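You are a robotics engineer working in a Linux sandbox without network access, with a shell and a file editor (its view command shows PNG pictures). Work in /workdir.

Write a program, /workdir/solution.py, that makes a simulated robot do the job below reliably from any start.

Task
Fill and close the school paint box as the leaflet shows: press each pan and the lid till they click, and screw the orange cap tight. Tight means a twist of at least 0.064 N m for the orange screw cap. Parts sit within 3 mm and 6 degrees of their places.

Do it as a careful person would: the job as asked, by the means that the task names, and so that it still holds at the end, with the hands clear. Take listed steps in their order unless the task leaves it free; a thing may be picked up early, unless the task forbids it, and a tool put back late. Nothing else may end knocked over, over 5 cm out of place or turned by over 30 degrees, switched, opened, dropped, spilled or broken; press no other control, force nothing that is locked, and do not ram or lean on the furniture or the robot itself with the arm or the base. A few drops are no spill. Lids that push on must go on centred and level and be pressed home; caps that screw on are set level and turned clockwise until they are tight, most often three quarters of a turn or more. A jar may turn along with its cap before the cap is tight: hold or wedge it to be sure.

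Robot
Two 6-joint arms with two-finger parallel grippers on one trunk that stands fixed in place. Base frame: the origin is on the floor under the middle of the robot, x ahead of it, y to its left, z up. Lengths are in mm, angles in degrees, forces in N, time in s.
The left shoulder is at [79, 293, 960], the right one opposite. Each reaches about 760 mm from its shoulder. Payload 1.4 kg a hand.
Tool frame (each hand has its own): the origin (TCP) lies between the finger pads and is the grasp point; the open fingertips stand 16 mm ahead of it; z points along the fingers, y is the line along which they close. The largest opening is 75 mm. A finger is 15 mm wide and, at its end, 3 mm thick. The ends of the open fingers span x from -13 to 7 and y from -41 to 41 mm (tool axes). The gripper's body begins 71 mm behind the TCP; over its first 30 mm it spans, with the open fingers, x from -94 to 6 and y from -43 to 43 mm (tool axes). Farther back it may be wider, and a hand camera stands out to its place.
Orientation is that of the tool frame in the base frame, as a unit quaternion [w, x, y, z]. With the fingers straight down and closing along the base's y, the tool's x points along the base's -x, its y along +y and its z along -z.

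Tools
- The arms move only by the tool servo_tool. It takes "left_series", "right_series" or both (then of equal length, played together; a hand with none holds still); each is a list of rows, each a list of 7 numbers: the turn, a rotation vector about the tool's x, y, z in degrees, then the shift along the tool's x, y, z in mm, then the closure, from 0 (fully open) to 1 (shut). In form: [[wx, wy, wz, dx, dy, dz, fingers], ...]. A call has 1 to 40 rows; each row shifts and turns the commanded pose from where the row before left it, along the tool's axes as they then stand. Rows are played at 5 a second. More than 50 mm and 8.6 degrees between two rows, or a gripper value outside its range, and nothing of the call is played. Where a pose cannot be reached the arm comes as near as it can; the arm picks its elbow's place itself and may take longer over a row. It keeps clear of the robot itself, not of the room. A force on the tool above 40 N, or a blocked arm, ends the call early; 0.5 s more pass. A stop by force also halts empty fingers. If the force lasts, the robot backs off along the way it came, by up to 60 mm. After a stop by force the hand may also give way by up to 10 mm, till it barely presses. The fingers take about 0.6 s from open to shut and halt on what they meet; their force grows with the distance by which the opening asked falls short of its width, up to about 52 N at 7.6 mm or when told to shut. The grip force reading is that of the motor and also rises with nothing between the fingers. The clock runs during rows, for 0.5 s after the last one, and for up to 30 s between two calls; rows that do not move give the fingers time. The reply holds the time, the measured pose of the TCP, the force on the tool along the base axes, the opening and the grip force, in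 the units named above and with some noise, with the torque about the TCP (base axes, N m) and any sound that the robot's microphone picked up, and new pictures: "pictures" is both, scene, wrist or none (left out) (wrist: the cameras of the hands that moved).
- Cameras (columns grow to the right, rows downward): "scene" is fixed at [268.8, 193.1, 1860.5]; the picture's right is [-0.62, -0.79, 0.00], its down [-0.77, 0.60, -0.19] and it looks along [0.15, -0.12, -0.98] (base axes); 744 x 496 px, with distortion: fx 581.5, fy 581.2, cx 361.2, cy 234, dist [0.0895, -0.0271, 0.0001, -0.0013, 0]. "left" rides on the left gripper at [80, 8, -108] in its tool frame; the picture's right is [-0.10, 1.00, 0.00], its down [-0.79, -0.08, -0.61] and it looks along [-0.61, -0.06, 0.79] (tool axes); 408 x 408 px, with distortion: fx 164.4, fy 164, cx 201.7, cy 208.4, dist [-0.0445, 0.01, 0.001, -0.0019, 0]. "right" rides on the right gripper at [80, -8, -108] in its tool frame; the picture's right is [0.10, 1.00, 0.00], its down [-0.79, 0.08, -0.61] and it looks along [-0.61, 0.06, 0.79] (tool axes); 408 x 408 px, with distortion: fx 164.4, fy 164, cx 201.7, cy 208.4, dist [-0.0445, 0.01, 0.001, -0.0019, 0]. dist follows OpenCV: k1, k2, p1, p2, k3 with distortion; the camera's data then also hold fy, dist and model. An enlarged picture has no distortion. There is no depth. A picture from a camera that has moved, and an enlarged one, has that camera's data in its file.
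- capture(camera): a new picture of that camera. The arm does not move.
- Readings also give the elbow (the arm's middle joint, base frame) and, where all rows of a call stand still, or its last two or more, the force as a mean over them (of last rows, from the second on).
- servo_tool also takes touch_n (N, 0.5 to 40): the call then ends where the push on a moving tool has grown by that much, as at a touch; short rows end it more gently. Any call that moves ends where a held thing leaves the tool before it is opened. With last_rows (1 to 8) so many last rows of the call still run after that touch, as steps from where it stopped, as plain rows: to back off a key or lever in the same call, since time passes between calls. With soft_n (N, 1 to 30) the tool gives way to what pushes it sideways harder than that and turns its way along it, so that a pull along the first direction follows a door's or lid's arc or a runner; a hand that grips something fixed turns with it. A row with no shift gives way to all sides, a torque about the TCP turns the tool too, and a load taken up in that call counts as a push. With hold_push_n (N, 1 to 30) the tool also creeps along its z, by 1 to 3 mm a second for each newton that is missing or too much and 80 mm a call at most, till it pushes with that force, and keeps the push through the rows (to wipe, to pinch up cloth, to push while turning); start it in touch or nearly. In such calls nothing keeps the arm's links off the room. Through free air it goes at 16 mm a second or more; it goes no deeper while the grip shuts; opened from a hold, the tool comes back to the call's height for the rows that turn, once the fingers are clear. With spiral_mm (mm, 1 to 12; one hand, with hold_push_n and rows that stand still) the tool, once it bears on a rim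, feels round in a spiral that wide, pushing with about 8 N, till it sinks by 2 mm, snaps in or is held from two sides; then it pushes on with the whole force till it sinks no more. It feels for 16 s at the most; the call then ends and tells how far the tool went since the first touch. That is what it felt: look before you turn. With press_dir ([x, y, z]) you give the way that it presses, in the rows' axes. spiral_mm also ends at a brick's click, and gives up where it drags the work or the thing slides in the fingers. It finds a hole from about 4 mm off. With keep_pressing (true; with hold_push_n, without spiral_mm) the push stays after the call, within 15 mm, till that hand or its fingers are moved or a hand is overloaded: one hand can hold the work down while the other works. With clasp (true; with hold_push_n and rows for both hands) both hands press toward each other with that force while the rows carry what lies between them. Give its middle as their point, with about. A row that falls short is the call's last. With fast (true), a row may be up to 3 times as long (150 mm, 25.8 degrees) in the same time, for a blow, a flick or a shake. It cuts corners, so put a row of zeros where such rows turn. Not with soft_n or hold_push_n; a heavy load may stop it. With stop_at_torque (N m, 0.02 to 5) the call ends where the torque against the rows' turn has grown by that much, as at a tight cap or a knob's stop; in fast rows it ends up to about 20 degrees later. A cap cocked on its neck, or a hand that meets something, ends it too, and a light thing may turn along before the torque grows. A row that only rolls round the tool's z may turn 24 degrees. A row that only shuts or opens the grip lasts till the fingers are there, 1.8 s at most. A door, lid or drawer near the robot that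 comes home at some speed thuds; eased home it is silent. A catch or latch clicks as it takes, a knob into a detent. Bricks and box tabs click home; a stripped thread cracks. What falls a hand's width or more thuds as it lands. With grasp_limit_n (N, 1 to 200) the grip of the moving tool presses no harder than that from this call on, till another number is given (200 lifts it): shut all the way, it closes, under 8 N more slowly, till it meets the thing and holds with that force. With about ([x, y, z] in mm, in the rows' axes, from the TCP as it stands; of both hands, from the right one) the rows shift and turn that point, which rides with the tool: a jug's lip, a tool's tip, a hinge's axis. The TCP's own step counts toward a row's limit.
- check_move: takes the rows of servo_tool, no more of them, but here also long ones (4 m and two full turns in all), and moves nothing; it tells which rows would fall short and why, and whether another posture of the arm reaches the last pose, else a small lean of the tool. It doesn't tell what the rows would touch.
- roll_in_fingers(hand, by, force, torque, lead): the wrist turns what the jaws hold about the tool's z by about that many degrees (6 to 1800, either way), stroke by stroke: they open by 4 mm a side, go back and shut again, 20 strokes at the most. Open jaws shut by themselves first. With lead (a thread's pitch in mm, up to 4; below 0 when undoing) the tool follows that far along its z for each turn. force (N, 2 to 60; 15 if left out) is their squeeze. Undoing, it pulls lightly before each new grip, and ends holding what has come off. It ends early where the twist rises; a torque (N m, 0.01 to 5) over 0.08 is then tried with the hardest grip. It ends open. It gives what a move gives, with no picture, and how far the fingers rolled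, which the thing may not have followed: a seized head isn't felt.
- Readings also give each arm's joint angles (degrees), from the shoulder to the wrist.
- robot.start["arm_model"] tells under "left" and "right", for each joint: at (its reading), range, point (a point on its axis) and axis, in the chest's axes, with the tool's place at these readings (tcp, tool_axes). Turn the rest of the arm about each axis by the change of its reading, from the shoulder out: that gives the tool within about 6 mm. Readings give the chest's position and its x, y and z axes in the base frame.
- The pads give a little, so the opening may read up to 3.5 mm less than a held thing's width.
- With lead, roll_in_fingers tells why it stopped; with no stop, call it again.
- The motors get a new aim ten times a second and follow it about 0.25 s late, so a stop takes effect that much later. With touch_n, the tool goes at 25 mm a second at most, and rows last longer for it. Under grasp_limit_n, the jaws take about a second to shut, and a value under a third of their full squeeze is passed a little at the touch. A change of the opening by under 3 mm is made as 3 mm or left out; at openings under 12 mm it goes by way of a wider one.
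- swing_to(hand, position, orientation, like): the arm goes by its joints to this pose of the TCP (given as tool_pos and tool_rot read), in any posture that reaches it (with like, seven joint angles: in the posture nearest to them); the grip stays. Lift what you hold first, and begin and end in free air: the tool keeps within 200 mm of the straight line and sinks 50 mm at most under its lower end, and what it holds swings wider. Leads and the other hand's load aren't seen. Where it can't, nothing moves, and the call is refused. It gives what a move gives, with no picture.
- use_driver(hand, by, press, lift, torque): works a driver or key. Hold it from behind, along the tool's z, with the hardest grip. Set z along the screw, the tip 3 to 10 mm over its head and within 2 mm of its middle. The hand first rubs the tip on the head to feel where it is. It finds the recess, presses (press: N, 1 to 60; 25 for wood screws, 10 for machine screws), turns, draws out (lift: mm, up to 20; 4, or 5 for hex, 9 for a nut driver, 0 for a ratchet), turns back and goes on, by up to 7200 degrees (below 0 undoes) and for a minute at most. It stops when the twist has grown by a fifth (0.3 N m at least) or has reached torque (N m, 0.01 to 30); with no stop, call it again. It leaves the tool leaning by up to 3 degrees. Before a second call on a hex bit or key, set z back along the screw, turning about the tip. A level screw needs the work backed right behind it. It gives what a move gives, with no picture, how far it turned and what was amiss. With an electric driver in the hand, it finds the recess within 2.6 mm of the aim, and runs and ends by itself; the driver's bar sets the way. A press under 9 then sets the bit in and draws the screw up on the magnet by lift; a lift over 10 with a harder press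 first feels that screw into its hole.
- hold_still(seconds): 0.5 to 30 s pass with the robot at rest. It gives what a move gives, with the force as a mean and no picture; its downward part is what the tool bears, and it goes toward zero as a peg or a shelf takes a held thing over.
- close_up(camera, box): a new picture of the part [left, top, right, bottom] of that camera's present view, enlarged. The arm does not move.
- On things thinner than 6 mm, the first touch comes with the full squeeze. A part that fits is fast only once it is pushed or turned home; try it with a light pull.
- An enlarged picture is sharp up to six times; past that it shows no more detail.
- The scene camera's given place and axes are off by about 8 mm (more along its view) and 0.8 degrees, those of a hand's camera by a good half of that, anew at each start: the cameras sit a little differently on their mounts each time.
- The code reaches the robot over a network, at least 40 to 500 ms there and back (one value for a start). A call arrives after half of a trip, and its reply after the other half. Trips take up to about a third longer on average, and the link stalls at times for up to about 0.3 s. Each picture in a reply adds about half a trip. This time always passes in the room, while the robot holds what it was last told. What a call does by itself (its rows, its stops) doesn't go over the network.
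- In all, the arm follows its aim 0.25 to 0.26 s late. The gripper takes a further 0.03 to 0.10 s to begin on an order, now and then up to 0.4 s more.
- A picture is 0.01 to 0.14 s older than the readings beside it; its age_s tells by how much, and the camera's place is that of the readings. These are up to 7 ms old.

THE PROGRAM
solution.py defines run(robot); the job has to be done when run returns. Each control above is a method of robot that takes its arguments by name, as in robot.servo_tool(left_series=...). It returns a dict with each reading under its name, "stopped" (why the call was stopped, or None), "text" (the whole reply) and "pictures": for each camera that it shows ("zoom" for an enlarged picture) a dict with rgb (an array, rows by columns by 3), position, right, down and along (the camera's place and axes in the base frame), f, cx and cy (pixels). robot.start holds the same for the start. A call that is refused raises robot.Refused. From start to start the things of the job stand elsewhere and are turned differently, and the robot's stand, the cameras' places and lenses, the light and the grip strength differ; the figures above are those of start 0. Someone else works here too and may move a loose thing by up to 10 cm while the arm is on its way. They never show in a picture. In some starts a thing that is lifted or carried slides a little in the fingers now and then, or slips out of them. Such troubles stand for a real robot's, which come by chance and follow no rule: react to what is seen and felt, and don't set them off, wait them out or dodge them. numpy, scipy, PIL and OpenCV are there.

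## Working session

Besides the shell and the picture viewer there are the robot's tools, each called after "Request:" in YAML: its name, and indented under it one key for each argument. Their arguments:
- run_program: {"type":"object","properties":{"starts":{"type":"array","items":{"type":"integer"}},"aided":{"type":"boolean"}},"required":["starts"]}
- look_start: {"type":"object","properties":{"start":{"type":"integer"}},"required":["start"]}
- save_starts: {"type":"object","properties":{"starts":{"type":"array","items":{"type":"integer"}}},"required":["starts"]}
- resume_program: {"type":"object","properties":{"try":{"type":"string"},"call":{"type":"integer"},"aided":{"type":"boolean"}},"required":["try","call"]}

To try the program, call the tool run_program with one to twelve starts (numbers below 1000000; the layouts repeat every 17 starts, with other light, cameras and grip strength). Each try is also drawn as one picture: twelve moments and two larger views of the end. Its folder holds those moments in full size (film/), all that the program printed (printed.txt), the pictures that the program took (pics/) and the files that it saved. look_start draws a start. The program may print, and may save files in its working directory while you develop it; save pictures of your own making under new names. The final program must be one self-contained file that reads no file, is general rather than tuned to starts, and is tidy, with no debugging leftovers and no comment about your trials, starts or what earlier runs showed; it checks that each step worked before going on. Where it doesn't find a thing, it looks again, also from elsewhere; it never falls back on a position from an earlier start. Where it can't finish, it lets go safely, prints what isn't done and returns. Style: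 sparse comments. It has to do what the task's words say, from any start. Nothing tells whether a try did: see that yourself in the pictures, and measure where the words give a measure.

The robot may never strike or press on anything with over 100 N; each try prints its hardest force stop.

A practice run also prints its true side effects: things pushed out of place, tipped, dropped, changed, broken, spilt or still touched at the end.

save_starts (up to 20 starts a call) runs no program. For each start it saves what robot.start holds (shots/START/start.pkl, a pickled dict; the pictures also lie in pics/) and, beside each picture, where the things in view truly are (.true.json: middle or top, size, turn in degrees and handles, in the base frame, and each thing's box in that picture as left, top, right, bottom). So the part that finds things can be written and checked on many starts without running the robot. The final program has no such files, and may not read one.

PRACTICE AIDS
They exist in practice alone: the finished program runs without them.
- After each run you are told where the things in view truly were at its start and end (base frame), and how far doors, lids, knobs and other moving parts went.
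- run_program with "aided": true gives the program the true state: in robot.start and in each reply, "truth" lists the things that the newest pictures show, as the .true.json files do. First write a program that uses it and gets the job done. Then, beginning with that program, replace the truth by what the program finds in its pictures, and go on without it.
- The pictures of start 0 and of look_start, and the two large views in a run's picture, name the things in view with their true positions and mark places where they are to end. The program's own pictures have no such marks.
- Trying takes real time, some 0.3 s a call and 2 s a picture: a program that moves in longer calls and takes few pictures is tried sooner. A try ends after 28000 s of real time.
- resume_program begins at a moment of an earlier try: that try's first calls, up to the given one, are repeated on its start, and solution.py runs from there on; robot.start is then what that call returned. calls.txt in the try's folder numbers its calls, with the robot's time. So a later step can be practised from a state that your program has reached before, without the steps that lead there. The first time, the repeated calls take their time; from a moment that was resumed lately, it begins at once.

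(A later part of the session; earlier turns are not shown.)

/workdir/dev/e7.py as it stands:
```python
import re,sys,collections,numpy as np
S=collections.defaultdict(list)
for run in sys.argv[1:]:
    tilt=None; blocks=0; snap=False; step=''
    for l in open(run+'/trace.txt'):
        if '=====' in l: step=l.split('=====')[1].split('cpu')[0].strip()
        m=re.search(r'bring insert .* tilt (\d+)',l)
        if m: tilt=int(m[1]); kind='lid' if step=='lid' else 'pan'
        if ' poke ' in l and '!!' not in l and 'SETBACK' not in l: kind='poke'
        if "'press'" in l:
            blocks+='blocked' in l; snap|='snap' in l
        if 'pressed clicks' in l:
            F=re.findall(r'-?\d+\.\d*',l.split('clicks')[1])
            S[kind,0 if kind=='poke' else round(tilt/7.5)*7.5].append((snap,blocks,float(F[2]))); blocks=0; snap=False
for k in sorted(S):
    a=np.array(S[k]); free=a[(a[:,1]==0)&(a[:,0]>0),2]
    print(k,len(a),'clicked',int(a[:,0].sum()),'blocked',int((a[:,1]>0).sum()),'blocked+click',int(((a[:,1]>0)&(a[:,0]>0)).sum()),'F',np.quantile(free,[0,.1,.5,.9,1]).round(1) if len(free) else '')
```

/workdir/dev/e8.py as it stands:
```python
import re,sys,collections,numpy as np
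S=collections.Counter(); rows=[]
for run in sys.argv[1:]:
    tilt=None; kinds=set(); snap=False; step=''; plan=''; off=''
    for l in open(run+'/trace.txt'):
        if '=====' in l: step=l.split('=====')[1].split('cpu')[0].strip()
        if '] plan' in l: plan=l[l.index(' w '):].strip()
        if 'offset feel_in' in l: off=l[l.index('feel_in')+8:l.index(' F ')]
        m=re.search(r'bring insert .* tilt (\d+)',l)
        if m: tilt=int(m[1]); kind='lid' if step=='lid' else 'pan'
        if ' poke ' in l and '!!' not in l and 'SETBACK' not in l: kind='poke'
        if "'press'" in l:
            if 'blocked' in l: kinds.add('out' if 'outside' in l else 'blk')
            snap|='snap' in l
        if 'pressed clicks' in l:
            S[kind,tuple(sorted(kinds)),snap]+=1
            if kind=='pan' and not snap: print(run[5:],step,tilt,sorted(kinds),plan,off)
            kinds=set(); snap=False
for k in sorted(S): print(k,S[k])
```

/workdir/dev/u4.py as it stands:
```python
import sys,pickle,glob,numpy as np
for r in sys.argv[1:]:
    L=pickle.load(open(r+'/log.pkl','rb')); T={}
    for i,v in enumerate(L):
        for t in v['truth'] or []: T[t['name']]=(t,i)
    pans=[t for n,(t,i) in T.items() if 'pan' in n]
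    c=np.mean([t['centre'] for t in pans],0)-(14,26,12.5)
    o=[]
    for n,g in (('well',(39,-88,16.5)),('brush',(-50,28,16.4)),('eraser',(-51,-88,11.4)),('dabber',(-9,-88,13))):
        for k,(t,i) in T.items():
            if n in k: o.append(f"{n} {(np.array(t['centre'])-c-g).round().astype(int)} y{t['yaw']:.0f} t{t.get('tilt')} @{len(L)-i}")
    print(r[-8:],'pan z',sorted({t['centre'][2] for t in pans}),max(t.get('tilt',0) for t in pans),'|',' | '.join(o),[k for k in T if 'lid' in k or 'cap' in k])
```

```bash
cd /workdir && python dev/e7.py runs/044* && python dev/e8.py runs/044* && awk -F'[[|]' -v a=1725 -v b=1940 '$2>=a && $2<=b' runs/044_start272/trace.txt | cut -c1-220 | grep -v 'box [lr] ' | head -70
```

```text
('lid', 7.5) 1 clicked 1 blocked 0 blocked+click 0 F [17.4 17.4 17.4 17.4 17.4]
('lid', 15.0) 2 clicked 2 blocked 0 blocked+click 0 F [21.9 21.9 22.  22.2 22.2]
('lid', 22.5) 1 clicked 1 blocked 0 blocked+click 0 F [17.2 17.2 17.2 17.2 17.2]
('lid', 30.0) 3 clicked 3 blocked 0 blocked+click 0 F [11.3 11.4 11.6 17.8 19.4]
('lid', 37.5) 4 clicked 4 blocked 0 blocked+click 0 F [11.8 13.9 19.4 22.8 24. ]
('pan', 0.0) 13 clicked 13 blocked 0 blocked+click 0 F [11.5 13.9 15.9 19.8 20.5]
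('pan', 7.5) 17 clicked 17 blocked 0 blocked+click 0 F [12.9 13.4 15.1 20.2 22.2]
('pan', 15.0) 21 clicked 20 blocked 0 blocked+click 0 F [13.3 14.  15.6 21.  21.4]
('pan', 22.5) 21 clicked 20 blocked 0 blocked+click 0 F [12.6 14.  15.6 21.  21.6]
('pan', 30.0) 31 clicked 29 blocked 1 blocked+click 1 F [12.8 13.3 15.4 19.2 21.8]
('pan', 37.5) 27 clicked 21 blocked 5 blocked+click 4 F [ 8.7 13.3 14.7 17.5 23.7]
('pan', 45.0) 13 clicked 13 blocked 11 blocked+click 11 F [15.4 15.8 17.5 19.2 19.6]
('pan', 52.5) 1 clicked 1 blocked 1 blocked+click 1 F 
('poke', 0) 8 clicked 8 blocked 2 blocked+click 2 F [12.8 13.3 15.3 18.  19.7]
044_start260 red pan 14 [] w 32.0 tilt 15 cost 3.1 g [-3.  -0.  17.5] askew 0 margin 14 [ 0.3  0.4 -0.6  0.   0.  -0. ]
044_start267 white pan 20 [] w 22.0 tilt 23 cost 6.1 g [ 0.   7.5 17.3] askew 0 margin 44 [-1.9  0.  -0.2 -0.2  0.4  0.2]
044_start267 yellow pan 30 [] w 22.0 tilt 30 cost 5.5 g [ 0.   5.8 16.4] askew 0 margin 40 [-0.1 -0.1 -1.5  0.3  0.7 -0.2]
044_start267 pink pan 37 [] w 22.0 tilt 37 cost 7.0 g [ 0.   7.  15.5] askew 0 margin 49 [-0.6 -0.1 -1.2 -0.  -0.2  0. ]
044_start267 purple pan 38 ['out'] w 22.0 tilt 37 cost 7.1 g [ 0.   7.  15.5] askew 0 margin 49 [-0.2  0.3 -1.3 -0.1 -0.1 -0.1]
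044_start269 orange pan 30 [] w 22.0 tilt 30 cost 5.7 g [ 0.   5.8 16.4] askew 0 margin 23 [-0.4  0.1 -1.3  0.1 -0.1 -0.1]
044_start269 red pan 37 [] w 22.0 tilt 37 cost 6.9 g [ 0.   7.  15.5] askew 0 margin 47 [-0.3  0.2 -2.1 -0.1  0.5  0. ]
044_start272 green pan 37 [] w 22.0 tilt 37 cost 6.9 g [ 0.   7.  15.5] askew 0 margin 22 [-0.2  0.3 -1.3 -0.   0.3 -0.5]
044_start274 orange pan 37 [] w 22.0 tilt 38 cost 8.4 g [ 0.  11.9 14.7] askew 0 margin 54 [-0.5 -0.  -1.2  0.1  0.1 -0.2]
044_start274 grey pan 38 [] w 22.0 tilt 37 cost 7.1 g [ 0.   7.  15.5] askew 0 margin 11 [-0.4  1.  -1.1  0.1  0.4 -0.1]
('lid', (), True) 11
('pan', (), False) 9
('pan', (), True) 117
('pan', ('blk',), True) 15
('pan', ('out',), False) 1
('pan', ('out',), True) 2
('poke', (), True) 6
('poke', ('out',), True) 2
[1729|454]    seat eraser 1 0.96 26 [-0.4  0.3  0.   0.1 -0.   0. ]
[1731|456]    seat dabber 1 0.97 28 [ 0.4 -0.3  0.  -0.1  0.1 -0.1]
[1731|456] ===== lid cpu 72 [212, 200]
[1731|456] plan left at [ 41.3 282.8  19.7] w 60.0 tilt 30 cost 2.3 g [-5.8 -0.  37.2] askew 0 margin 41
[1739|457]    track find<take 0.66 268 [-0.3  0.4 -0.9 -0.1 -0.2 -0. ] open 74.8
[1744|458]    track find<take 0.67 249 [ 0.8 -1.5 -0.1 -0.   0.1 -0.1] open 74.8
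[1747|459]    track find<take 0.71 239 [ 0.2 -0.4 -0.6 -0.   0.1 -0. ] open 74.8
[1751|460]    hold take 0.72 223 1 [-0.3 -0.  -0.   0.2 -0.1  0.3] open 59.4
[1751|460]  taken 59.4 paint []
[1751|460]  bring insert [ 0.   0.  90.5] tilt 30 up [0. 0. 1.]
[1753|460] **   !! left ['follow', 'travel', 'bring'] ['stops so far: 3', 'stopped in row 5 (left hand): the held thing left the tool; the commanded pose is now the measured one']
[1753|460] ** SETBACK lid stopped in row 5 (left hand): the held thing left the tool;  follow travel bring
[1753|460]   let_go 20 [-0.2  0.2 -0.5] [ 0. -1.  1.] at [ 22.1 138.5 128.2] yaw 0 w 0.0
[1757|460]  look_again lid [ 27.3 138.4  90.7]
[1757|460]  scan 1 ['lid']
[1764|464] plan left at [ 23.  200.7  29.2] w 60.0 tilt 25 cost 2.3 g [-5.8  0.  37.2] askew 0 margin 40
[1767|465]    track find<take 0.71 276 [ 0.4 -1.  -0.3 -0.1 -0.2 -0.2] open 74.8
[1772|466]    track find<take 0.7 248 [-0.2 -0.3  0.  -0.   0.2 -0.1] open 74.8
[1775|467]    track find<take 0.68 238 [ 0.   0.4 -0.1 -0.1 -0.1 -0. ] open 74.8
[1779|468]    hold take 0.65 223 1 [-0.1 -0.   0.1  0.1 -0.1  0. ] open 59.4
[1779|468]  taken 59.4 paint []
[1779|468]  bring insert [ 0.   0.  90.5] tilt 30 up [0. 0. 1.]
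[1781|468] **   !! left ['follow', 'travel', 'bring'] ['stops so far: 3', 'stopped in row 6 (left hand): the held thing left the tool; the commanded pose is now the measured one']
[1781|468] ** SETBACK lid stopped in row 6 (left hand): the held thing left the tool;  follow travel bring
[1781|468]   let_go 20 [ 0.1  0.1 -0.1] [ 1. -1. -2.] at [  8.2  56.1 143. ] yaw 0 w 0.0
[1785|468]  look_again lid [ 13.7  55.6 106.2]
[1794|474]    seat lid 3 0.03 623 [-0.   0.1 -0.1  0.1  0.1 -0.1]
[1794|474]    track views_of<look_in_box 0.31 263 [-5.8  4.8  7.2  1.6 -2.9  0.6] open 75.0
[1794|474]    track views_of<look_in_box 0.32 263 [-5.4 -0.9  7.1  2.2 -3.   1.2] open 75.0
[1794|474]    track views_of<look_in_box 0.31 263 [-5.8  4.8  7.2  1.6 -2.9  0.6] open 75.0
[1794|474]    track views_of<look_in_box 0.3 280 [14.5  3.  -2.1  1.1 -0.9  1.6] open 75.0
[1794|474]    track views_of<look_in_box 0.3 280 [14.5  3.  -2.1  1.1 -0.9  1.6] open 75.0
[1794|474]    track views_of<look_in_box 0.3 280 [14.5  3.  -2.1  1.1 -0.9  1.6] open 75.0
[1794|474]    track views_of<look_in_box 0.18 272 [-8.6 -5.6  3.5  2.9 -0.1  2.4] open 75.0
[1794|474]    track views_of<look_in_box 0.2 245 [ 3.6  2.8 -3.9 -1.1 18.5  6.2] open 75.0
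[1794|474]    track views_of<look_in_box 0.18 272 [-8.6 -5.6  3.5  2.9 -0.1  2.4] open 75.0
[1794|474]   in_box False [ 13.7  55.6 106.2] [ -1.2  -1.5 100. ]
[1794|474]  scan 1 ['lid']
[1800|476]  scan 2 ['lid']
[1806|480]  scan 12 ['lid']
[1852|500]  scan 14 ['lid']
[1895|520]  scan 12 ['lid']
```

View /workdir/runs/044_start272/film.png

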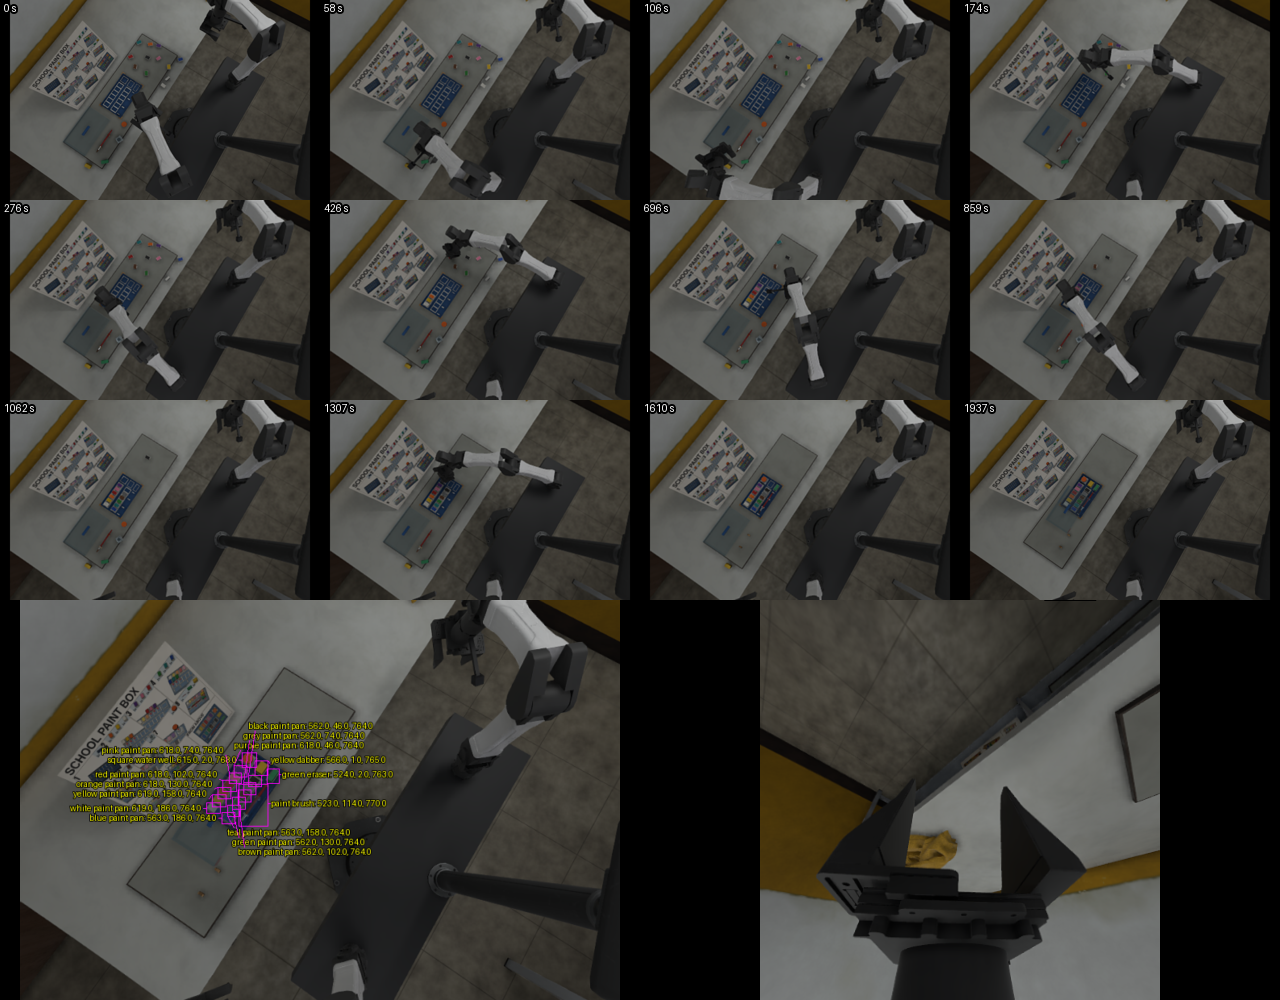

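```bash
cd /workdir && python dev/v6.py 044_start272 462 470 472 473 474 476 && cat src/46_spot.py && sed -n 150,218p src/40_shapes.py
```

```text
def enclosed_spots(view, middle, reach, cell=1.25):
    """Points near the middle that edges surround as they would a small part, each with a score up to 1."""
    points = grid(middle[:2] - reach, middle[:2] + reach, 5, cell)
    rgb, seen = top_view(view, points)
    seen = ndimage.binary_erosion(seen, iterations=4)
    if not seen.any():
        return []
    slopes = np.gradient(cv2.GaussianBlur(np.log(rgb + 12), (0, 0), 0.8), axis=(0, 1))
    whole = np.sqrt((slopes[0] ** 2 + slopes[1] ** 2).sum(-1)) + 1e-9
    floor, sides = max(4 * np.quantile(whole[seen], 0.4), 0.025), []
    for angle in np.arange(16) * np.pi / 8:
        way = np.array([np.cos(angle), np.sin(angle)])
        across = norm(way[0] * slopes[0] + way[1] * slopes[1])
        clear = (across ** 2 / (across ** 2 + floor ** 2) * (across / whole) ** 2 * seen).astype(np.float32)
        ray = np.zeros((41, 41), np.uint8)
        ray[tuple((20 + np.outer(np.arange(5, 24) / cell, way)).round().astype(int).T)] = 1
        sides.append(cv2.dilate(clear, ray, borderValue=0))
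    score = cv2.GaussianBlur(np.sort(sides, 0)[:6].mean(0), (0, 0), 4 / cell)
    peaks = (score == ndimage.maximum_filter(score, 25)) & (score > 0.12)
    return list(zip(score[peaks], points[peaks]))


def streak(view, middle, reach, channel, height):
    """The longest slender patch of strong red (channel 0), or of blue (2) beside the box: its length and its pose."""
    points = grid(middle[:2] - reach, middle[:2] + reach, height, 1.0)
    rgb, seen = top_view(view, points)
    if not seen.any():
        return 0, None
    rgb = rgb / np.median(rgb[seen] / rgb[seen].mean(-1, keepdims=True), 0)
    rival = rgb[..., 1:].max(-1) if channel == 0 else rgb[..., 0]
    ground = view.on_plane(view.pixels(points)[0], 5)
    beside = (abs(ground[..., :2]) > BOX_HALF + 6).any(-1) | (channel == 0)
    strong = seen & (rgb[..., channel] > 1.5 * rival + 4) & beside & ((points[..., 0] < 140) | (abs(points[..., 1]) > 280))
    labels, count = ndimage.label(ndimage.binary_opening(strong, iterations=2))
    best = 0, None
    for k in range(1, count + 1):
        spots = points[labels == k]
        spread, axes = np.linalg.eigh(np.cov(spots[:, :2].T))
        width, length = np.sqrt(12 * spread)
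        if length > max(2.4 * width, 45, best[0]) and width < 28:
            best = length, pose(rot(Z, np.arctan2(axes[1, 1], axes[0, 1])), spots.mean(0))
    return best


def cake_line(view, place):
    """How deep the dark line is that a cake on this pan's top would draw inside the rim, as a share of the brightness."""
    depths = []
    for out, along in ((X, Y), (-X, Y), (Y, X), (-Y, X)):
        points = 6 * Z + np.linspace(-0.7, 0.7, 40)[:, None] * along * PAN.half + out * PAN.half
        rgb, seen = top_view(view, apply(place, points + np.arange(-4.5, 0.1, 0.15)[:, None, None] * out))
        if seen.all():
            level = rgb.mean((1, 2))
            brim = np.minimum(np.maximum.accumulate(level), np.maximum.accumulate(level[::-1])[::-1])
            depths.append((brim - level).max() / level.max())
    return max(depths, default=0.0)


# For the two long parts: the colour channel and height of their streak, and their likely poses in its frame.
STREAKS = {BRUSH: (0, 14.0, [pose(rot(Y, way * np.pi / 2), (21 * way, 0, -2)) for way in (1, -1)]),
           LID: (2, 45.0, [pose(rot(Z, np.pi / 2) @ rot(X, lean * DEG), (0, 0, -28)) for lean in (0, -3, 3)])}


def fit_long(shape, views, point):
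    channel, height, poses = STREAKS[shape]
    places = [streak(view, point, 110, channel, height)[1] for view in views]
    fits = [Fit(shape.edges, views, place @ way, sigmas(8, 4), (10, 8, 6, 4, 3, 2, 1.2), slack=1.5)
            for place in places if place is not None for way in poses]
    return max(fits, key=lambda fit: fit.merit, default=None)


HUES = {DABBER: (1.0, 0.82, 0.2), ERASER: (0.22, 0.62, 0.4), CAP: (1.0, 0.45, 0.18)}
PAINTS = {"white": (0.89, 0.88, 0.89), "yellow": (0.9, 0.73, 0.2), "orange": (0.86, 0.43, 0.2),
          "red": (0.72, 0.21, 0.21), "pink": (0.91, 0.53, 0.68), "purple": (0.43, 0.26, 0.59),
          "blue": (0.19, 0.32, 0.67), "teal": (0.14, 0.53, 0.57), "green": (0.24, 0.54, 0.26),
          "brown": (0.41, 0.28, 0.21), "grey": (0.52, 0.53, 0.57), "black": (0.22, 0.22, 0.24)}


def paint_distance(a, b):
    """How unlike two colours are. Brightness counts for little, as a shadow may lie on one of them."""
    a, b = np.maximum(a, 0.01), np.maximum(b, 0.01)
    return np.hypot(norm(a / a.sum() - b / b.sum()), 0.2 * np.log(a.sum() / b.sum()))


def shows_hue(view, point, hue):
    rgb, seen = top_view(view, grid(point[:2] - 15, point[:2] + 15, point[2], 1.0))
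    rgb = rgb[seen] / surroundings(view, point)
    chroma = rgb / (rgb.sum(-1, keepdims=True) + 1e-3) - 1 / 3
    return np.sum((norm(chroma) > 0.08) & (unit(chroma) @ unit(hue - np.mean(hue)) > 0.95)) > 60


def paint_seen(view, place):
    """The colour of a pan's cake, with its white rim as 1, or None if the view does not show it."""
    colour = face_colour(view, place, PAN)
    rim, seen = top_view(view, apply(place, Edges.rectangle(6 * Z, (21, 31), 0, 1.0).points)[None])
    if colour is None or seen.mean() < 0.5:
        return None
    grey = surroundings(view, place[:3, 3])
    return colour / grey * grey.mean() / np.quantile(rim[seen].mean(-1), 0.87)


def identify(views, point):
    """The small part that lies at the point, as its shape and fit, or None."""
    patches, fits = [Patch(view, point) for view in views], {}
    for reach, shape in itertools.product((9, 18), SKETCHES):
        if shape not in HUES or any(shows_hue(view, point, HUES[shape]) for view in views):
            fit = search(shape, views, patches, reach)
            fits[shape] = max(fit, fits.get(shape, fit), key=lambda f: f.merit)
        found = max(fits, key=lambda s: fits[s].merit)
        if fits[found].share > (0.65 if shape is CAP else 0.85):
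            break
    fit = fits[found]
    if fit.share < 0.6 and fit.merit < 33:
        return None
    if found in (PAN, CAP) and is_flipped(found, views, fit):
        fit = Fit(found.edges, views, fit.pose @ pose(rot(X, np.pi)), sigmas(5, 10), (2.5, 1.5, 1, 0.7),
                  slack=1.5, shifts=fit.shifts)
    return found, fit


def above_table(shape, place, views):
    """Draws a pose that reaches into the table back along the line of sight, where it is least sure."""
    sight = unit(place[:3, 3] - np.mean([view.eye for view in views], 0))
    depth = TABLE - 1 - apply(place, np.concatenate(shape.hulls))[:, 2].min()
    return moved(place, sight * max(depth, 0) / sight[2])


def face_colour(view, place, shape):
    """The colour in the middle of a part's top, or None if the view does not show it."""
    top = apply(place, grid(-0.5 * shape.half, 0.5 * shape.half, shape.half[2], 1.0))
    rgb, seen = top_view(view, top)
    if seen.mean() > 0.5 and unit(view.eye - place[:3, 3]) @ place[:3, 2] > 0.3:
        return np.median(rgb[seen], 0)
    return None


def is_flipped(shape, views, fit):
    """Whether top and bottom are mistaken for each other: a pan's top has its cake, and a cap is dark inside."""
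    votes = []
    for (k, view), side in itertools.product(enumerate(views), (1, -1)):
        place = fit.seen_by(view, k) @ pose(rot(X, (side < 0) * np.pi))
        colour = face_colour(view, place, shape)
        if colour is None:
            continue
        around = surroundings(view, place[:3, 3])
        if shape is CAP:
            votes.append(side if colour[0] > 0.45 * around[0] else -side)
        elif np.ptp(colour / around) > 0.25 * (colour / around).max():
            votes.append(3 * side)
        else:
            votes.append(side * np.clip(cake_line(view, place) / 0.02 - 1, -1, 3))
    return sum(votes) < 0 if votes else shape is CAP and fit.pose[2, 2] < 0


def surroundings(view, point):
    """The colour of the grey ground around a part."""
    ring = rot(Z, np.arange(60) * 6 * DEG) @ X * np.array([24, 28, 32])[:, None, None]
    rgb, seen = top_view(view, ring + point)
    return np.median(rgb[seen], 0) + 1 if seen.any() else np.full(3, 128.0)

class Shape:
    """A part made of pieces, about the middle of its size. The turns leave it the same.

    It is held by its first piece, which the grip makes narrower by the share squash.
    Of its edges, the share clarity can be expected to show in a picture.
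    """

    def __init__(self, name, size, pieces, turns, squash=0.0, clarity=1.0):
        self.name, self.half, self.pieces, self.turns = name, np.divide(size, 2), pieces, np.array(turns)
        self.squash, self.clarity = squash, clarity
        self.corners = corners(-self.half, self.half)
        self.rim = np.concatenate([np.linspace(a, b, int(norm(a - b) / 15) + 2) for a, b in itertools.combinations(self.corners, 2)
                                   if np.sum(a != b) == 1])
        self.solids = [piece for piece in pieces if not isinstance(piece, Mouth)]
        self.hulls = [piece.hull() for piece in self.solids]

    def outline(self, eye):
        parts = []
        for piece in self.pieces:
            *fields, seen = piece.outline(eye)
            for other in self.pieces:
                if other is not piece:
                    seen = seen & ~other.hides(eye[..., None, :], fields[0])
            parts.append((*fields, seen))
        return [np.concatenate(field, eye.ndim - 1) for field in zip(*parts)]

    def edges(self, view, place):
        *fields, seen = self.outline((view.eye - place[:3, 3]) @ place[:3, :3])
        return Edges(*fields)[seen]

    def hides(self, place, eye, points):
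        start, ends = (eye - place[:3, 3]) @ place[:3, :3], (points - place[:3, 3]) @ place[:3, :3]
        return np.any([piece.hides(start, ends) for piece in self.pieces], 0)


class Pan(Shape):
    """A white body with a cake of paint on top. The rim around the cake is brighter than what borders on it."""

    def __init__(self):
        body, cake = Block((22, 32, 13.5), 1.2, -0.75), Block((19.6, 29.6, 1.5), 0.7, 6.75)
        upper, foot = body.a[:, 2] + body.b[:, 2] > 0, cake.a[:, 2] + cake.b[:, 2] < 0
        body.sign, body.creased, cake.creased = upper * 1, ~upper, False
        cake.base[foot] += (cake.a + cake.b)[foot] * cake.radius
        cake.radius = cake.radius * ~foot
        super().__init__("pan", (22, 32, 15), [body, cake], spins(2))

    def outline(self, eye):
        points, along, out, sign, blur, seen = super().outline(eye)
        body, eye = self.pieces[0], eye[..., None, :]
        beside = points + 0.6 * out
        on_rim = body.hides(eye, eye + 2 * (beside - eye)) & (np.arange(seen.shape[-1]) >= len(body.base))
        return points, along, out, np.where(on_rim, -1, sign), blur, seen


def spins(n):
    return list(rot(Z, np.arange(n) * 2 * np.pi / n))


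ANY_WAY_UP = spins(2) + [turn @ rot(X, np.pi) for turn in spins(2)]
PAN = Pan()
WELL = Shape("well", (34, 34, 25.3), [Block((34, 34, 18), 3, -3.65), Drum(24, 7.3, 0.3, 9), Mouth(21.3, 12.65, 1)], spins(4),
             clarity=0.9)
DABBER = Shape("dabber", (36, 26, 18), [Block((36, 26, 18), 2.8, vivid=True)], ANY_WAY_UP, 0.17)
ERASER = Shape("eraser", (40, 18, 15), [Block((40, 18, 15), 2, vivid=True)], ANY_WAY_UP, 0.03)
CAP = Shape("cap", (31.7, 31.7, 12), [Drum(31.7, 12, 1.4, vivid=True)], spins(24))
BRUSH = Shape("brush", (9, 9, 152), [Lathe(((-76, 2.7), (-60, 3.5), (-40, 4.3), (34, 4.3), (45, 3.8), (56, 3.5), (62, 4.1),
                                             (66, 3.5), (71, 2.5), (76, 0.6)), (-76, 34, 56))], spins(24))
LID = Shape("lid", (150, 240, 35.4), [Block((12, 60, 14), 2, 24.7), Shell((149.8, 239.8, 35.4), 0.3, 0, 4)], spins(2), clarity=0.64)
```

View /workdir/pics/a.png

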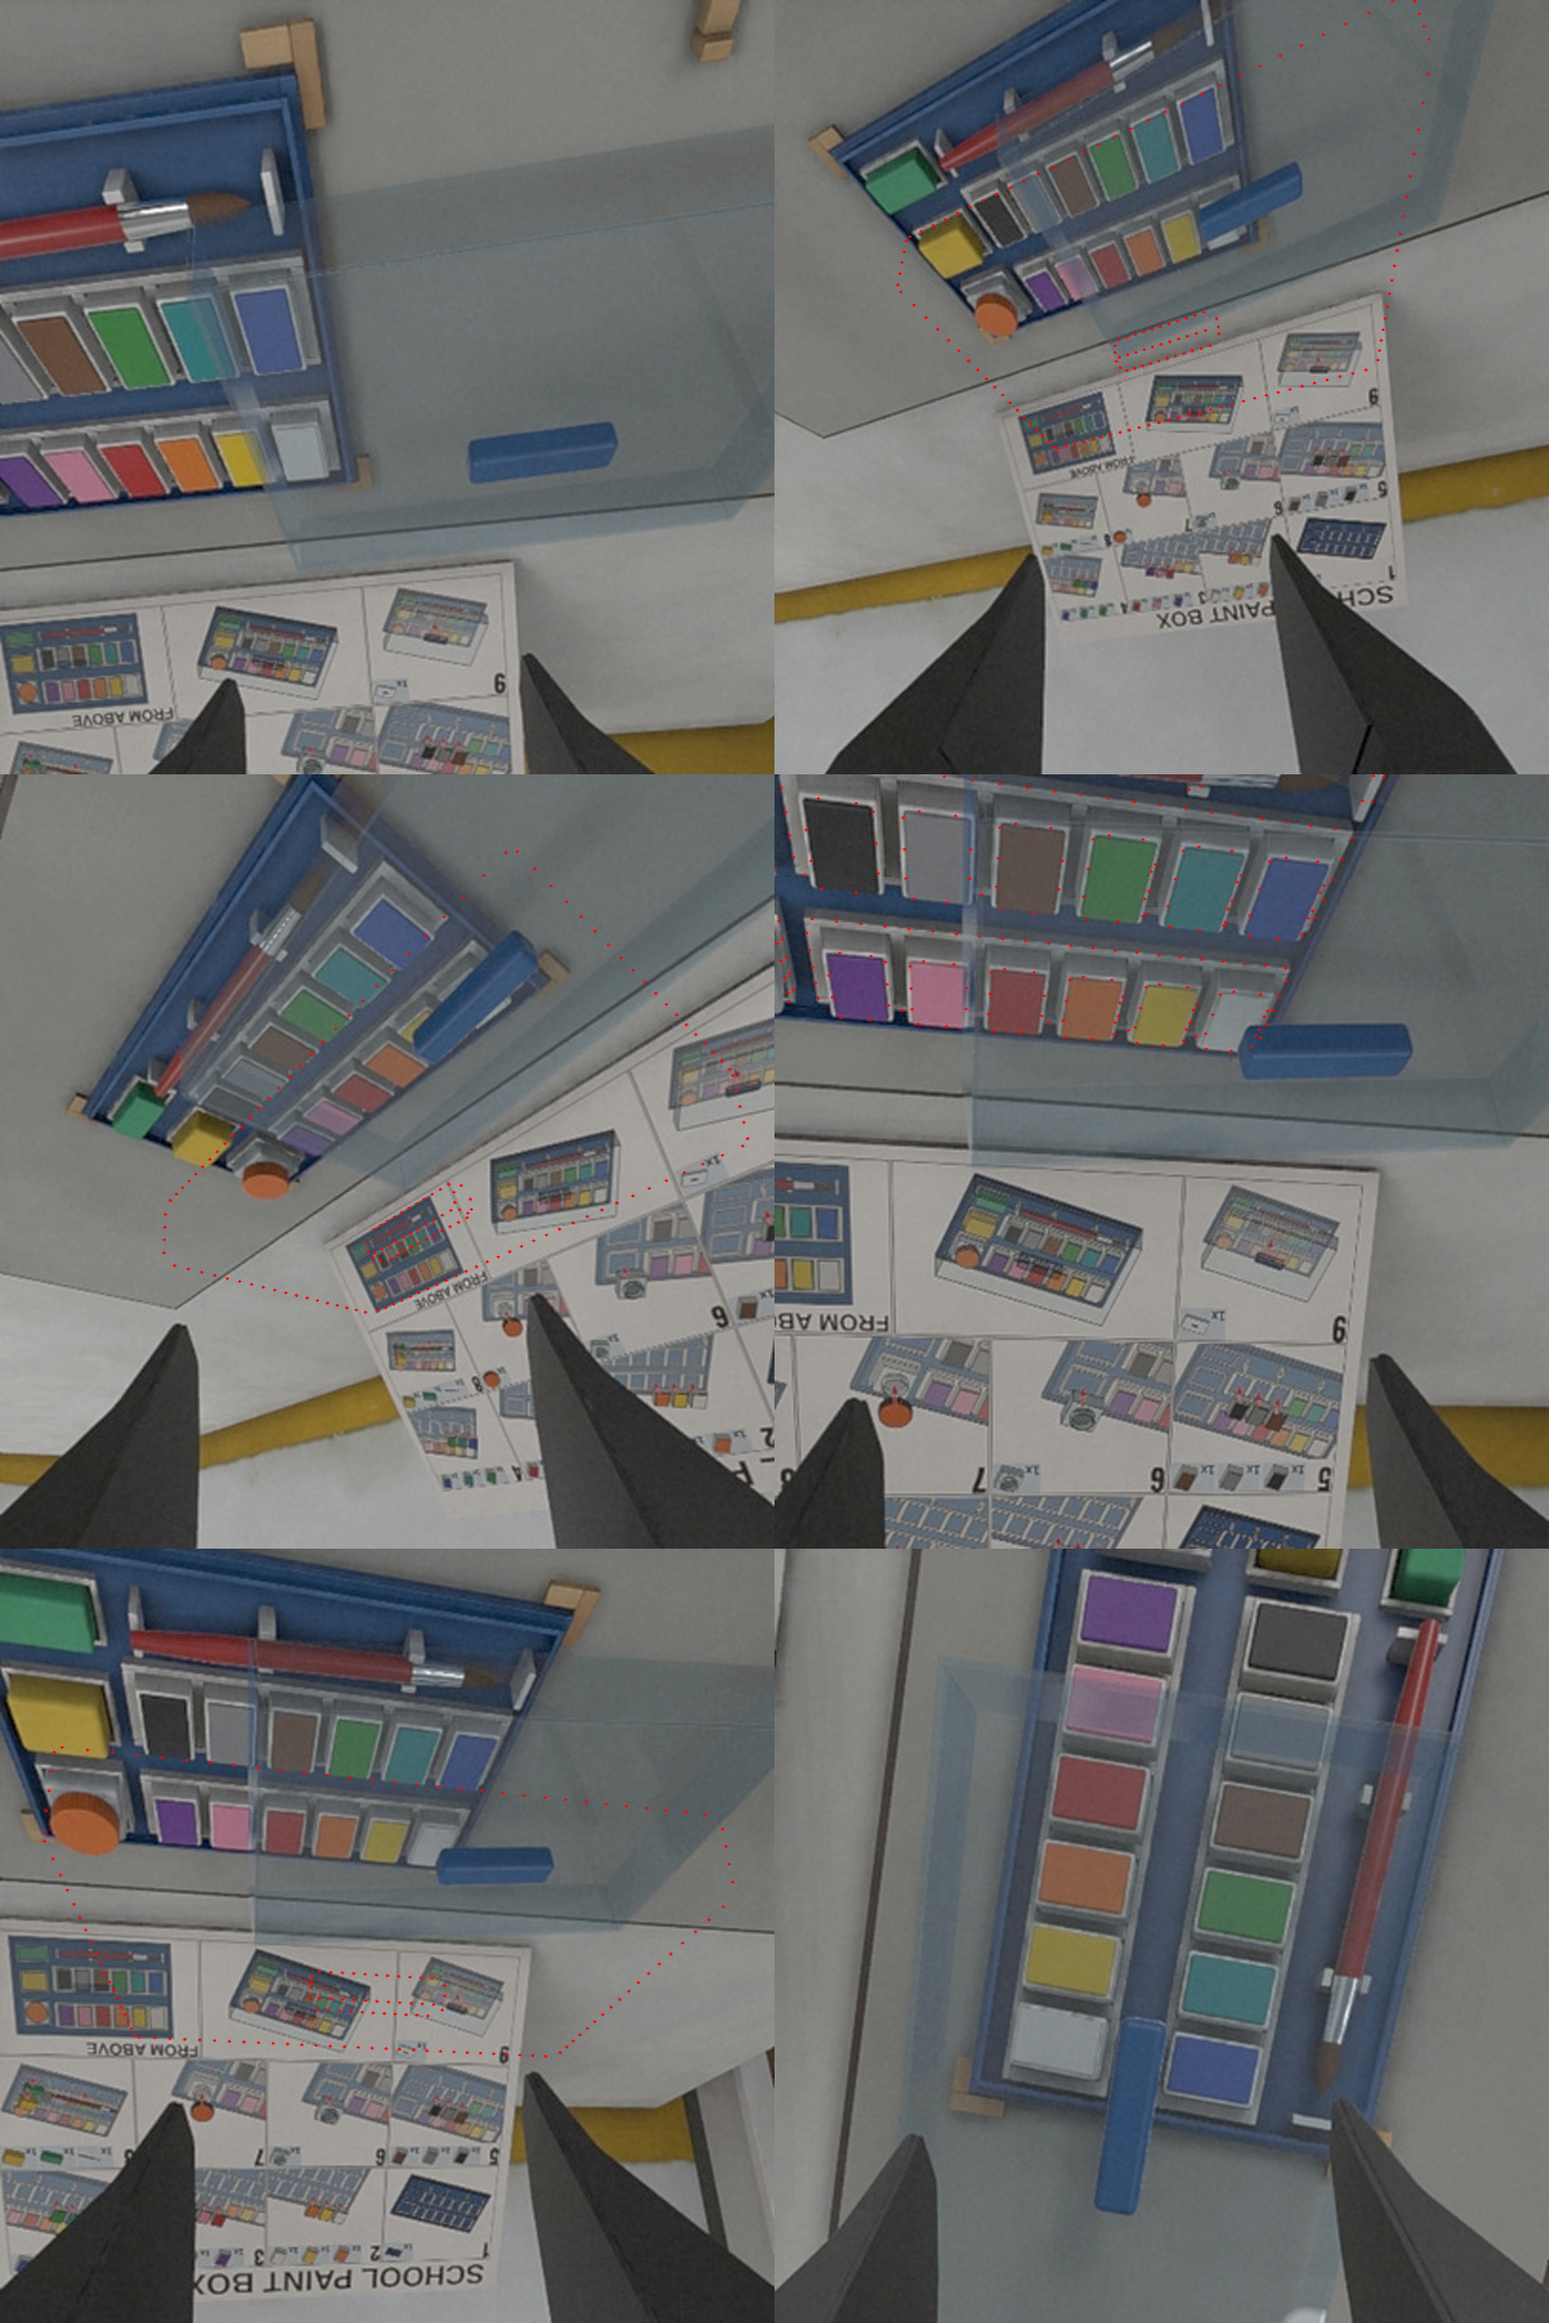

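```bash
cd /workdir && grep -h 'SETBACK.*\(left the tool\|slipped\)' runs/03[4-9]*/trace.txt runs/04*/trace.txt -H | cut -c6-150 | sed 's/the held thing left the tool; *//; s/trace.txt//' ; python dev/u4.py runs/044* | cut -c1-330; cat src/45_search.py | sed -n 1,144p
```

```text
036_start170/:[2068|475] ** SETBACK lid stopped in row 5 (left hand): follow slide take
036_start170/:[2108|483] ** SETBACK lid stopped in row 9 (left hand): follow slide take
044_start260/:[1521|409] ** SETBACK lid stopped in row 5 (left hand): follow slide take
044_start272/:[1753|460] ** SETBACK lid stopped in row 5 (left hand): follow travel bring
044_start272/:[1781|468] ** SETBACK lid stopped in row 6 (left hand): follow travel bring
start260 pan z [764.0] 0 | well [0 0 0] y-2 t0 @1 | brush [-3 -1  0] y-90 t15 @1 | eraser [0 0 0] y-90 t0 @1 | dabber [0 0 0] y-90 t0 @1 []
start261 pan z [764.0] 0 | well [0 0 0] y179 t0 @1 | brush [-2 -1  0] y-90 t15 @1 | eraser [0 0 0] y-90 t0 @1 | dabber [ 1 -1  0] y-90 t0 @1 []
start262 pan z [764.0] 0 | well [0 0 0] y179 t0 @1 | brush [-3 -2  0] y-90 t15 @1 | eraser [-1  0  0] y-90 t0 @1 | dabber [-1  0  0] y-90 t0 @1 []
start266 pan z [764.0] 0 | well [0 0 0] y-2 t0 @1 | brush [-3  1  0] y-90 t15 @1 | eraser [0 0 0] y-91 t0 @1 | dabber [ 0 -1  0] y-90 t0 @1 []
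start267 pan z [764.0] 0 | well [1 0 0] y-91 t0 @1 | brush [-3 -2  0] y-90 t15 @1 | eraser [ 0 -1  0] y90 t0 @1 | dabber [-1  0  0] y-90 t0 @1 []
start268 pan z [764.0] 0 | well [0 0 0] y178 t0 @1 | brush [-3  0  0] y-90 t15 @1 | eraser [0 0 0] y89 t0 @1 | dabber [0 0 0] y90 t0 @1 []
start269 pan z [764.0] 0 | well [1 0 0] y178 t0 @1 | brush [-4  0  0] y-90 t15 @1 | eraser [ 0 -1  0] y-90 t0 @1 | dabber [ 0 -1  0] y91 t0 @1 []
start270 pan z [764.0] 0 | well [0 0 0] y88 t0 @1 | brush [-3 -1  0] y-90 t15 @1 | eraser [-1  1  0] y-90 t0 @1 | dabber [ 0 -1  0] y90 t0 @1 []
start272 pan z [764.0] 0 | well [0 0 0] y-2 t0 @1 | brush [-3 -4  2] y-91 t15 @1 | eraser [-1  0  0] y90 t0 @1 | dabber [-1 -1  0] y90 t180 @1 []
start274 pan z [764.0] 0 | well [0 0 0] y178 t0 @1 | brush [-3 -1  0] y-90 t15 @1 | eraser [0 0 0] y89 t0 @1 | dabber [0 1 0] y90 t0 @1 []
start275 pan z [764.0] 0 | well [0 0 0] y-2 t0 @1 | brush [-2 -1  0] y-90 t15 @1 | eraser [ 0 -1  0] y90 t0 @1 | dabber [ 2 -1  0] y90 t0 @1 []
start276 pan z [764.0] 0 | well [0 0 0] y178 t0 @1 | brush [-3  0  0] y-90 t15 @1 | eraser [1 0 0] y90 t0 @1 | dabber [-1  1  0] y90 t0 @1 []


# ---------------------------------------------------------------- finding a part's pose

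def turned_up(ups, step):
    """Orientations that bring each of these directions of a part to the top, at every yaw."""
    axis = np.cross(ups, Z) + 1e-6 * X
    upright = Rotation.from_rotvec(unit(axis) * np.arccos(np.clip(ups[:, 2:], -1, 1))).as_matrix()
    return (rot(Z, np.arange(0, 360, step) * DEG)[:, None] @ upright).reshape(-1, 3, 3)


def sphere(n):
    k = np.arange(n) + 0.5
    z = 1 - 2 * k / n
    return np.c_[np.sqrt(1 - z * z) * np.cos(2.39996 * k), np.sqrt(1 - z * z) * np.sin(2.39996 * k), z]


def angle_between(a, b, turns):
    """The least angle from orientations a to b, for a part that these turns leave unchanged."""
    trace = np.einsum("...ij,kij->...k", a, b @ turns)
    return np.arccos(np.clip((trace.max(-1) - 1) / 2, -1, 1))


def distinct(orientations, turns, apart, most=None):
    kept, left = [], np.arange(len(orientations))
    while len(left) and len(kept) != most:
        kept.append(left[0])
        left = left[angle_between(orientations[left], orientations[left[0]], turns) > apart]
    return np.array(kept)


class Patch:
    """How clearly edges of each direction show in a view around a point, as seen straight along the ray to it."""

    CELL, SIZE, WAYS = 0.75, 124, 8

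    def __init__(self, view, point):
        self.eye, self.point = view.eye, point
        self.ahead, self.distance = unit(point - view.eye), norm(point - view.eye)
        first = unit(np.cross(view.cam[:3, 1], self.ahead))
        self.axes = np.array([first, np.cross(self.ahead, first)])
        half = self.CELL * self.SIZE / 2
        uv = view.pixels(point + grid((-half, -half), (half, half), 0, self.CELL)[..., :2] @ self.axes)[0]
        blur = max(0.35 * self.CELL * view.f / self.distance, 0.1)
        rgb = view.sample(cv2.GaussianBlur(view.rgb, (0, 0), blur), uv)
        self.seen = cv2.erode((view.sample(view.clear, uv) > 0.99).astype(np.float32), np.ones((3, 3)))
        slopes = np.gradient(rgb, axis=(0, 1))
        whole = np.sqrt((slopes[0] ** 2 + slopes[1] ** 2).sum(-1)) + 1e-6
        floor = 3 * np.median(whole[self.seen > 0]) if self.seen.any() else 1
        self.maps = []
        for angle in np.arange(self.WAYS) * np.pi / self.WAYS:
            across = norm(np.cos(angle) * slopes[0] + np.sin(angle) * slopes[1])
            clear = (across ** 2 / (across ** 2 + floor ** 2) * (across / whole) ** 8).astype(np.float32)
            clear = cv2.GaussianBlur(cv2.dilate(clear, np.ones((3, 3))), (0, 0), 1)
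            self.maps.append((clear - 0.3) * self.seen)
        self.maps = np.array(self.maps).ravel()

    def scan(self, sketch, orientations, reach):
        """For each orientation the best score within reach, and the sideways shift that gives it."""
        return [np.concatenate(each) for each in zip(*(self.match(sketch, some, reach) for some in batches(orientations, 300)))]

    def match(self, sketch, orientations, reach):
        points, along, _, _, _, seen = sketch.outline((self.eye - self.point) @ orientations)
        frames = np.swapaxes(orientations, 1, 2) @ np.c_[self.axes.T, self.ahead]
        order = np.argsort(~seen, 1, kind="stable")[:, :seen.sum(1).max()]
        points, along = (np.take_along_axis(v, order[..., None], 1) @ frames for v in (points, along))
        seen = np.take_along_axis(seen, order, 1) * norm(along[..., :2])
        cells = points[..., :2] / (1 + points[..., 2:] / self.distance) / self.CELL + self.SIZE / 2
        ways = np.round(np.arctan2(along[..., 0], -along[..., 1]) / np.pi * self.WAYS).astype(int) % self.WAYS
        steps = np.arange(-(reach // 1.5), reach // 1.5 + 1).astype(int) * 2
        shifts = np.array([s for s in itertools.product(steps, steps) if norm(s) * self.CELL <= reach])
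        index = (ways * self.SIZE ** 2 + cells.round() @ (self.SIZE, 1)).astype(np.int32)
        weights = seen.astype(np.float32)
        scores = np.array([(self.maps.take(index + s, mode="clip") * weights).sum(1) for s in shifts @ (self.SIZE, 1)])
        return scores.max(0), shifts[scores.argmax(0)] * self.CELL @ self.axes


@functools.cache
def orientations_of(sketch):
    """All ways in which a part can lie, and a factor that favours the flat ones."""
    flat = turned_up(np.r_[np.eye(3), -np.eye(3)], 7.5)
    every = np.r_[flat, turned_up(sphere(230), 360 / 27)]
    kept = distinct(every, sketch.turns, 5 * DEG)
    return every[kept], 1 + 0.08 * (kept < len(flat))


SKETCHES = {shape: Shape(shape.name, 2 * shape.half, pieces, turns) for shape, pieces, turns in (
    (PAN, [Block((21.5, 31.5, 14.2), 1, 0, 4.5)], ANY_WAY_UP),
    (WELL, [Block((34, 34, 18), 3.9, -3.65, 5), Drum(24, 7.3, 0.3, 9, 5), Mouth(21.3, 12.65, 1, 5)], spins(4)),
    (DABBER, [Block((36, 26, 18), 2.8, 0, 4.5)], ANY_WAY_UP),
    (ERASER, [Block((40, 18, 15), 2, 0, 4.5)], ANY_WAY_UP),
    (CAP, [Drum(31.7, 12, 1.4, 0, 4)], spins(24) + [turn @ rot(X, np.pi) for turn in spins(24)]))}


def search(shape, views, patches, reach=9.0):
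    """The best fit of a shape that lies any way up near the patches' point."""
    sketch = SKETCHES[shape]
    ways, favour = orientations_of(sketch)
    scores, shifts = map(np.array, zip(*(patch.scan(sketch, ways, reach) for patch in patches)))
    order, fits = np.argsort(-scores.sum(0) * favour), []
    axes = np.array([patch.axes for patch in patches])
    for k in order[distinct(ways[order], sketch.turns, 20 * DEG, 5)]:
        seen = np.einsum("vij,vj->vi", axes, shifts[:, k])
        shift = np.linalg.lstsq(np.r_[axes.reshape(-1, 3), 0.15 * np.eye(3)], np.r_[seen.ravel(), 0, 0, 0])[0]
        rest = np.array([(s - a.T @ a @ shift) @ v.cam[:3, :2] for s, a, v in zip(shifts[:, k], axes, views)])
        for flip in (np.eye(3), rot(X, np.pi))[:1 + (shape is PAN)]:
            fits.append(Fit(shape.edges, views, pose(ways[k] @ flip, patches[0].point + shift), sigmas(5, 10),
                            (2.5, 1.5, 1, 0.7), slack=1.5, shifts=rest))
    return max(fits, key=lambda fit: fit.merit)


def unhidden(shape, terrain, held=False):
    """A model that gives those edges of a shape that the terrain does not hide. A held one is posed in tool axes."""
    def model(view, place):
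        edges, closing = shape.edges(view, place), place[1, :3]
        edges.points = edges.points - held * shape.squash * np.outer(edges.points @ closing, closing)
        points, eye = apply(view.frame @ place, edges.points), apply(view.frame, [view.eye])
        path = points[:, None] + unit(eye - points)[:, None] * np.arange(2, 75, 3)[:, None]
        return edges[terrain.clearance(path) > 0]
    return model


def seat_fit(shape, terrain, views, place):
    """How well a part shows right at a place, going only by those of its edges whose look is known."""
    def model(view, _):
        edges = unhidden(shape, terrain)(view, place)
        return edges[edges.sign != 0]
    return Fit(model, views, place, sigmas((0.7, 0.7, 1.2), 1.2), (3, 2, 1.5, 1, 0.7))


def track(shape, view, place, spread, axis, model, reach=12):
    """Finds a part near where it was, when it may have shifted, and turned a little about an axis."""
    reaches = (4, 3, 2, 1, 0.7) if shape in SKETCHES else (9, 6, 4, 3, 2, 1)
    fits = [Fit(model, [view], place, spread, reaches)]
    if fits[0].share < 0.85:
        if shape in SKETCHES:
            ways = rot(axis, np.arange(-24, 25, 6) * DEG) @ place[:3, :3]
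            scores, shifts = Patch(view, place[:3, 3]).scan(SKETCHES[shape], ways, reach)
            starts = [pose(ways[k], place[:3, 3] + shifts[k]) for k in np.argsort(-scores)[:2]]
        else:
            starts = [moved(place, (0, 0, 0, *axis * angle * DEG)) for angle in (-18, -12, -6, 6, 12, 18)]
            starts += [moved(place, way * reach * 0.7) for way in spins(6) @ view.cam[:3, 0]]
        fits += [Fit(model, [view], start, 2 * spread, reaches, place) for start in starts]
    return max(fits, key=lambda fit: fit.merit)
```

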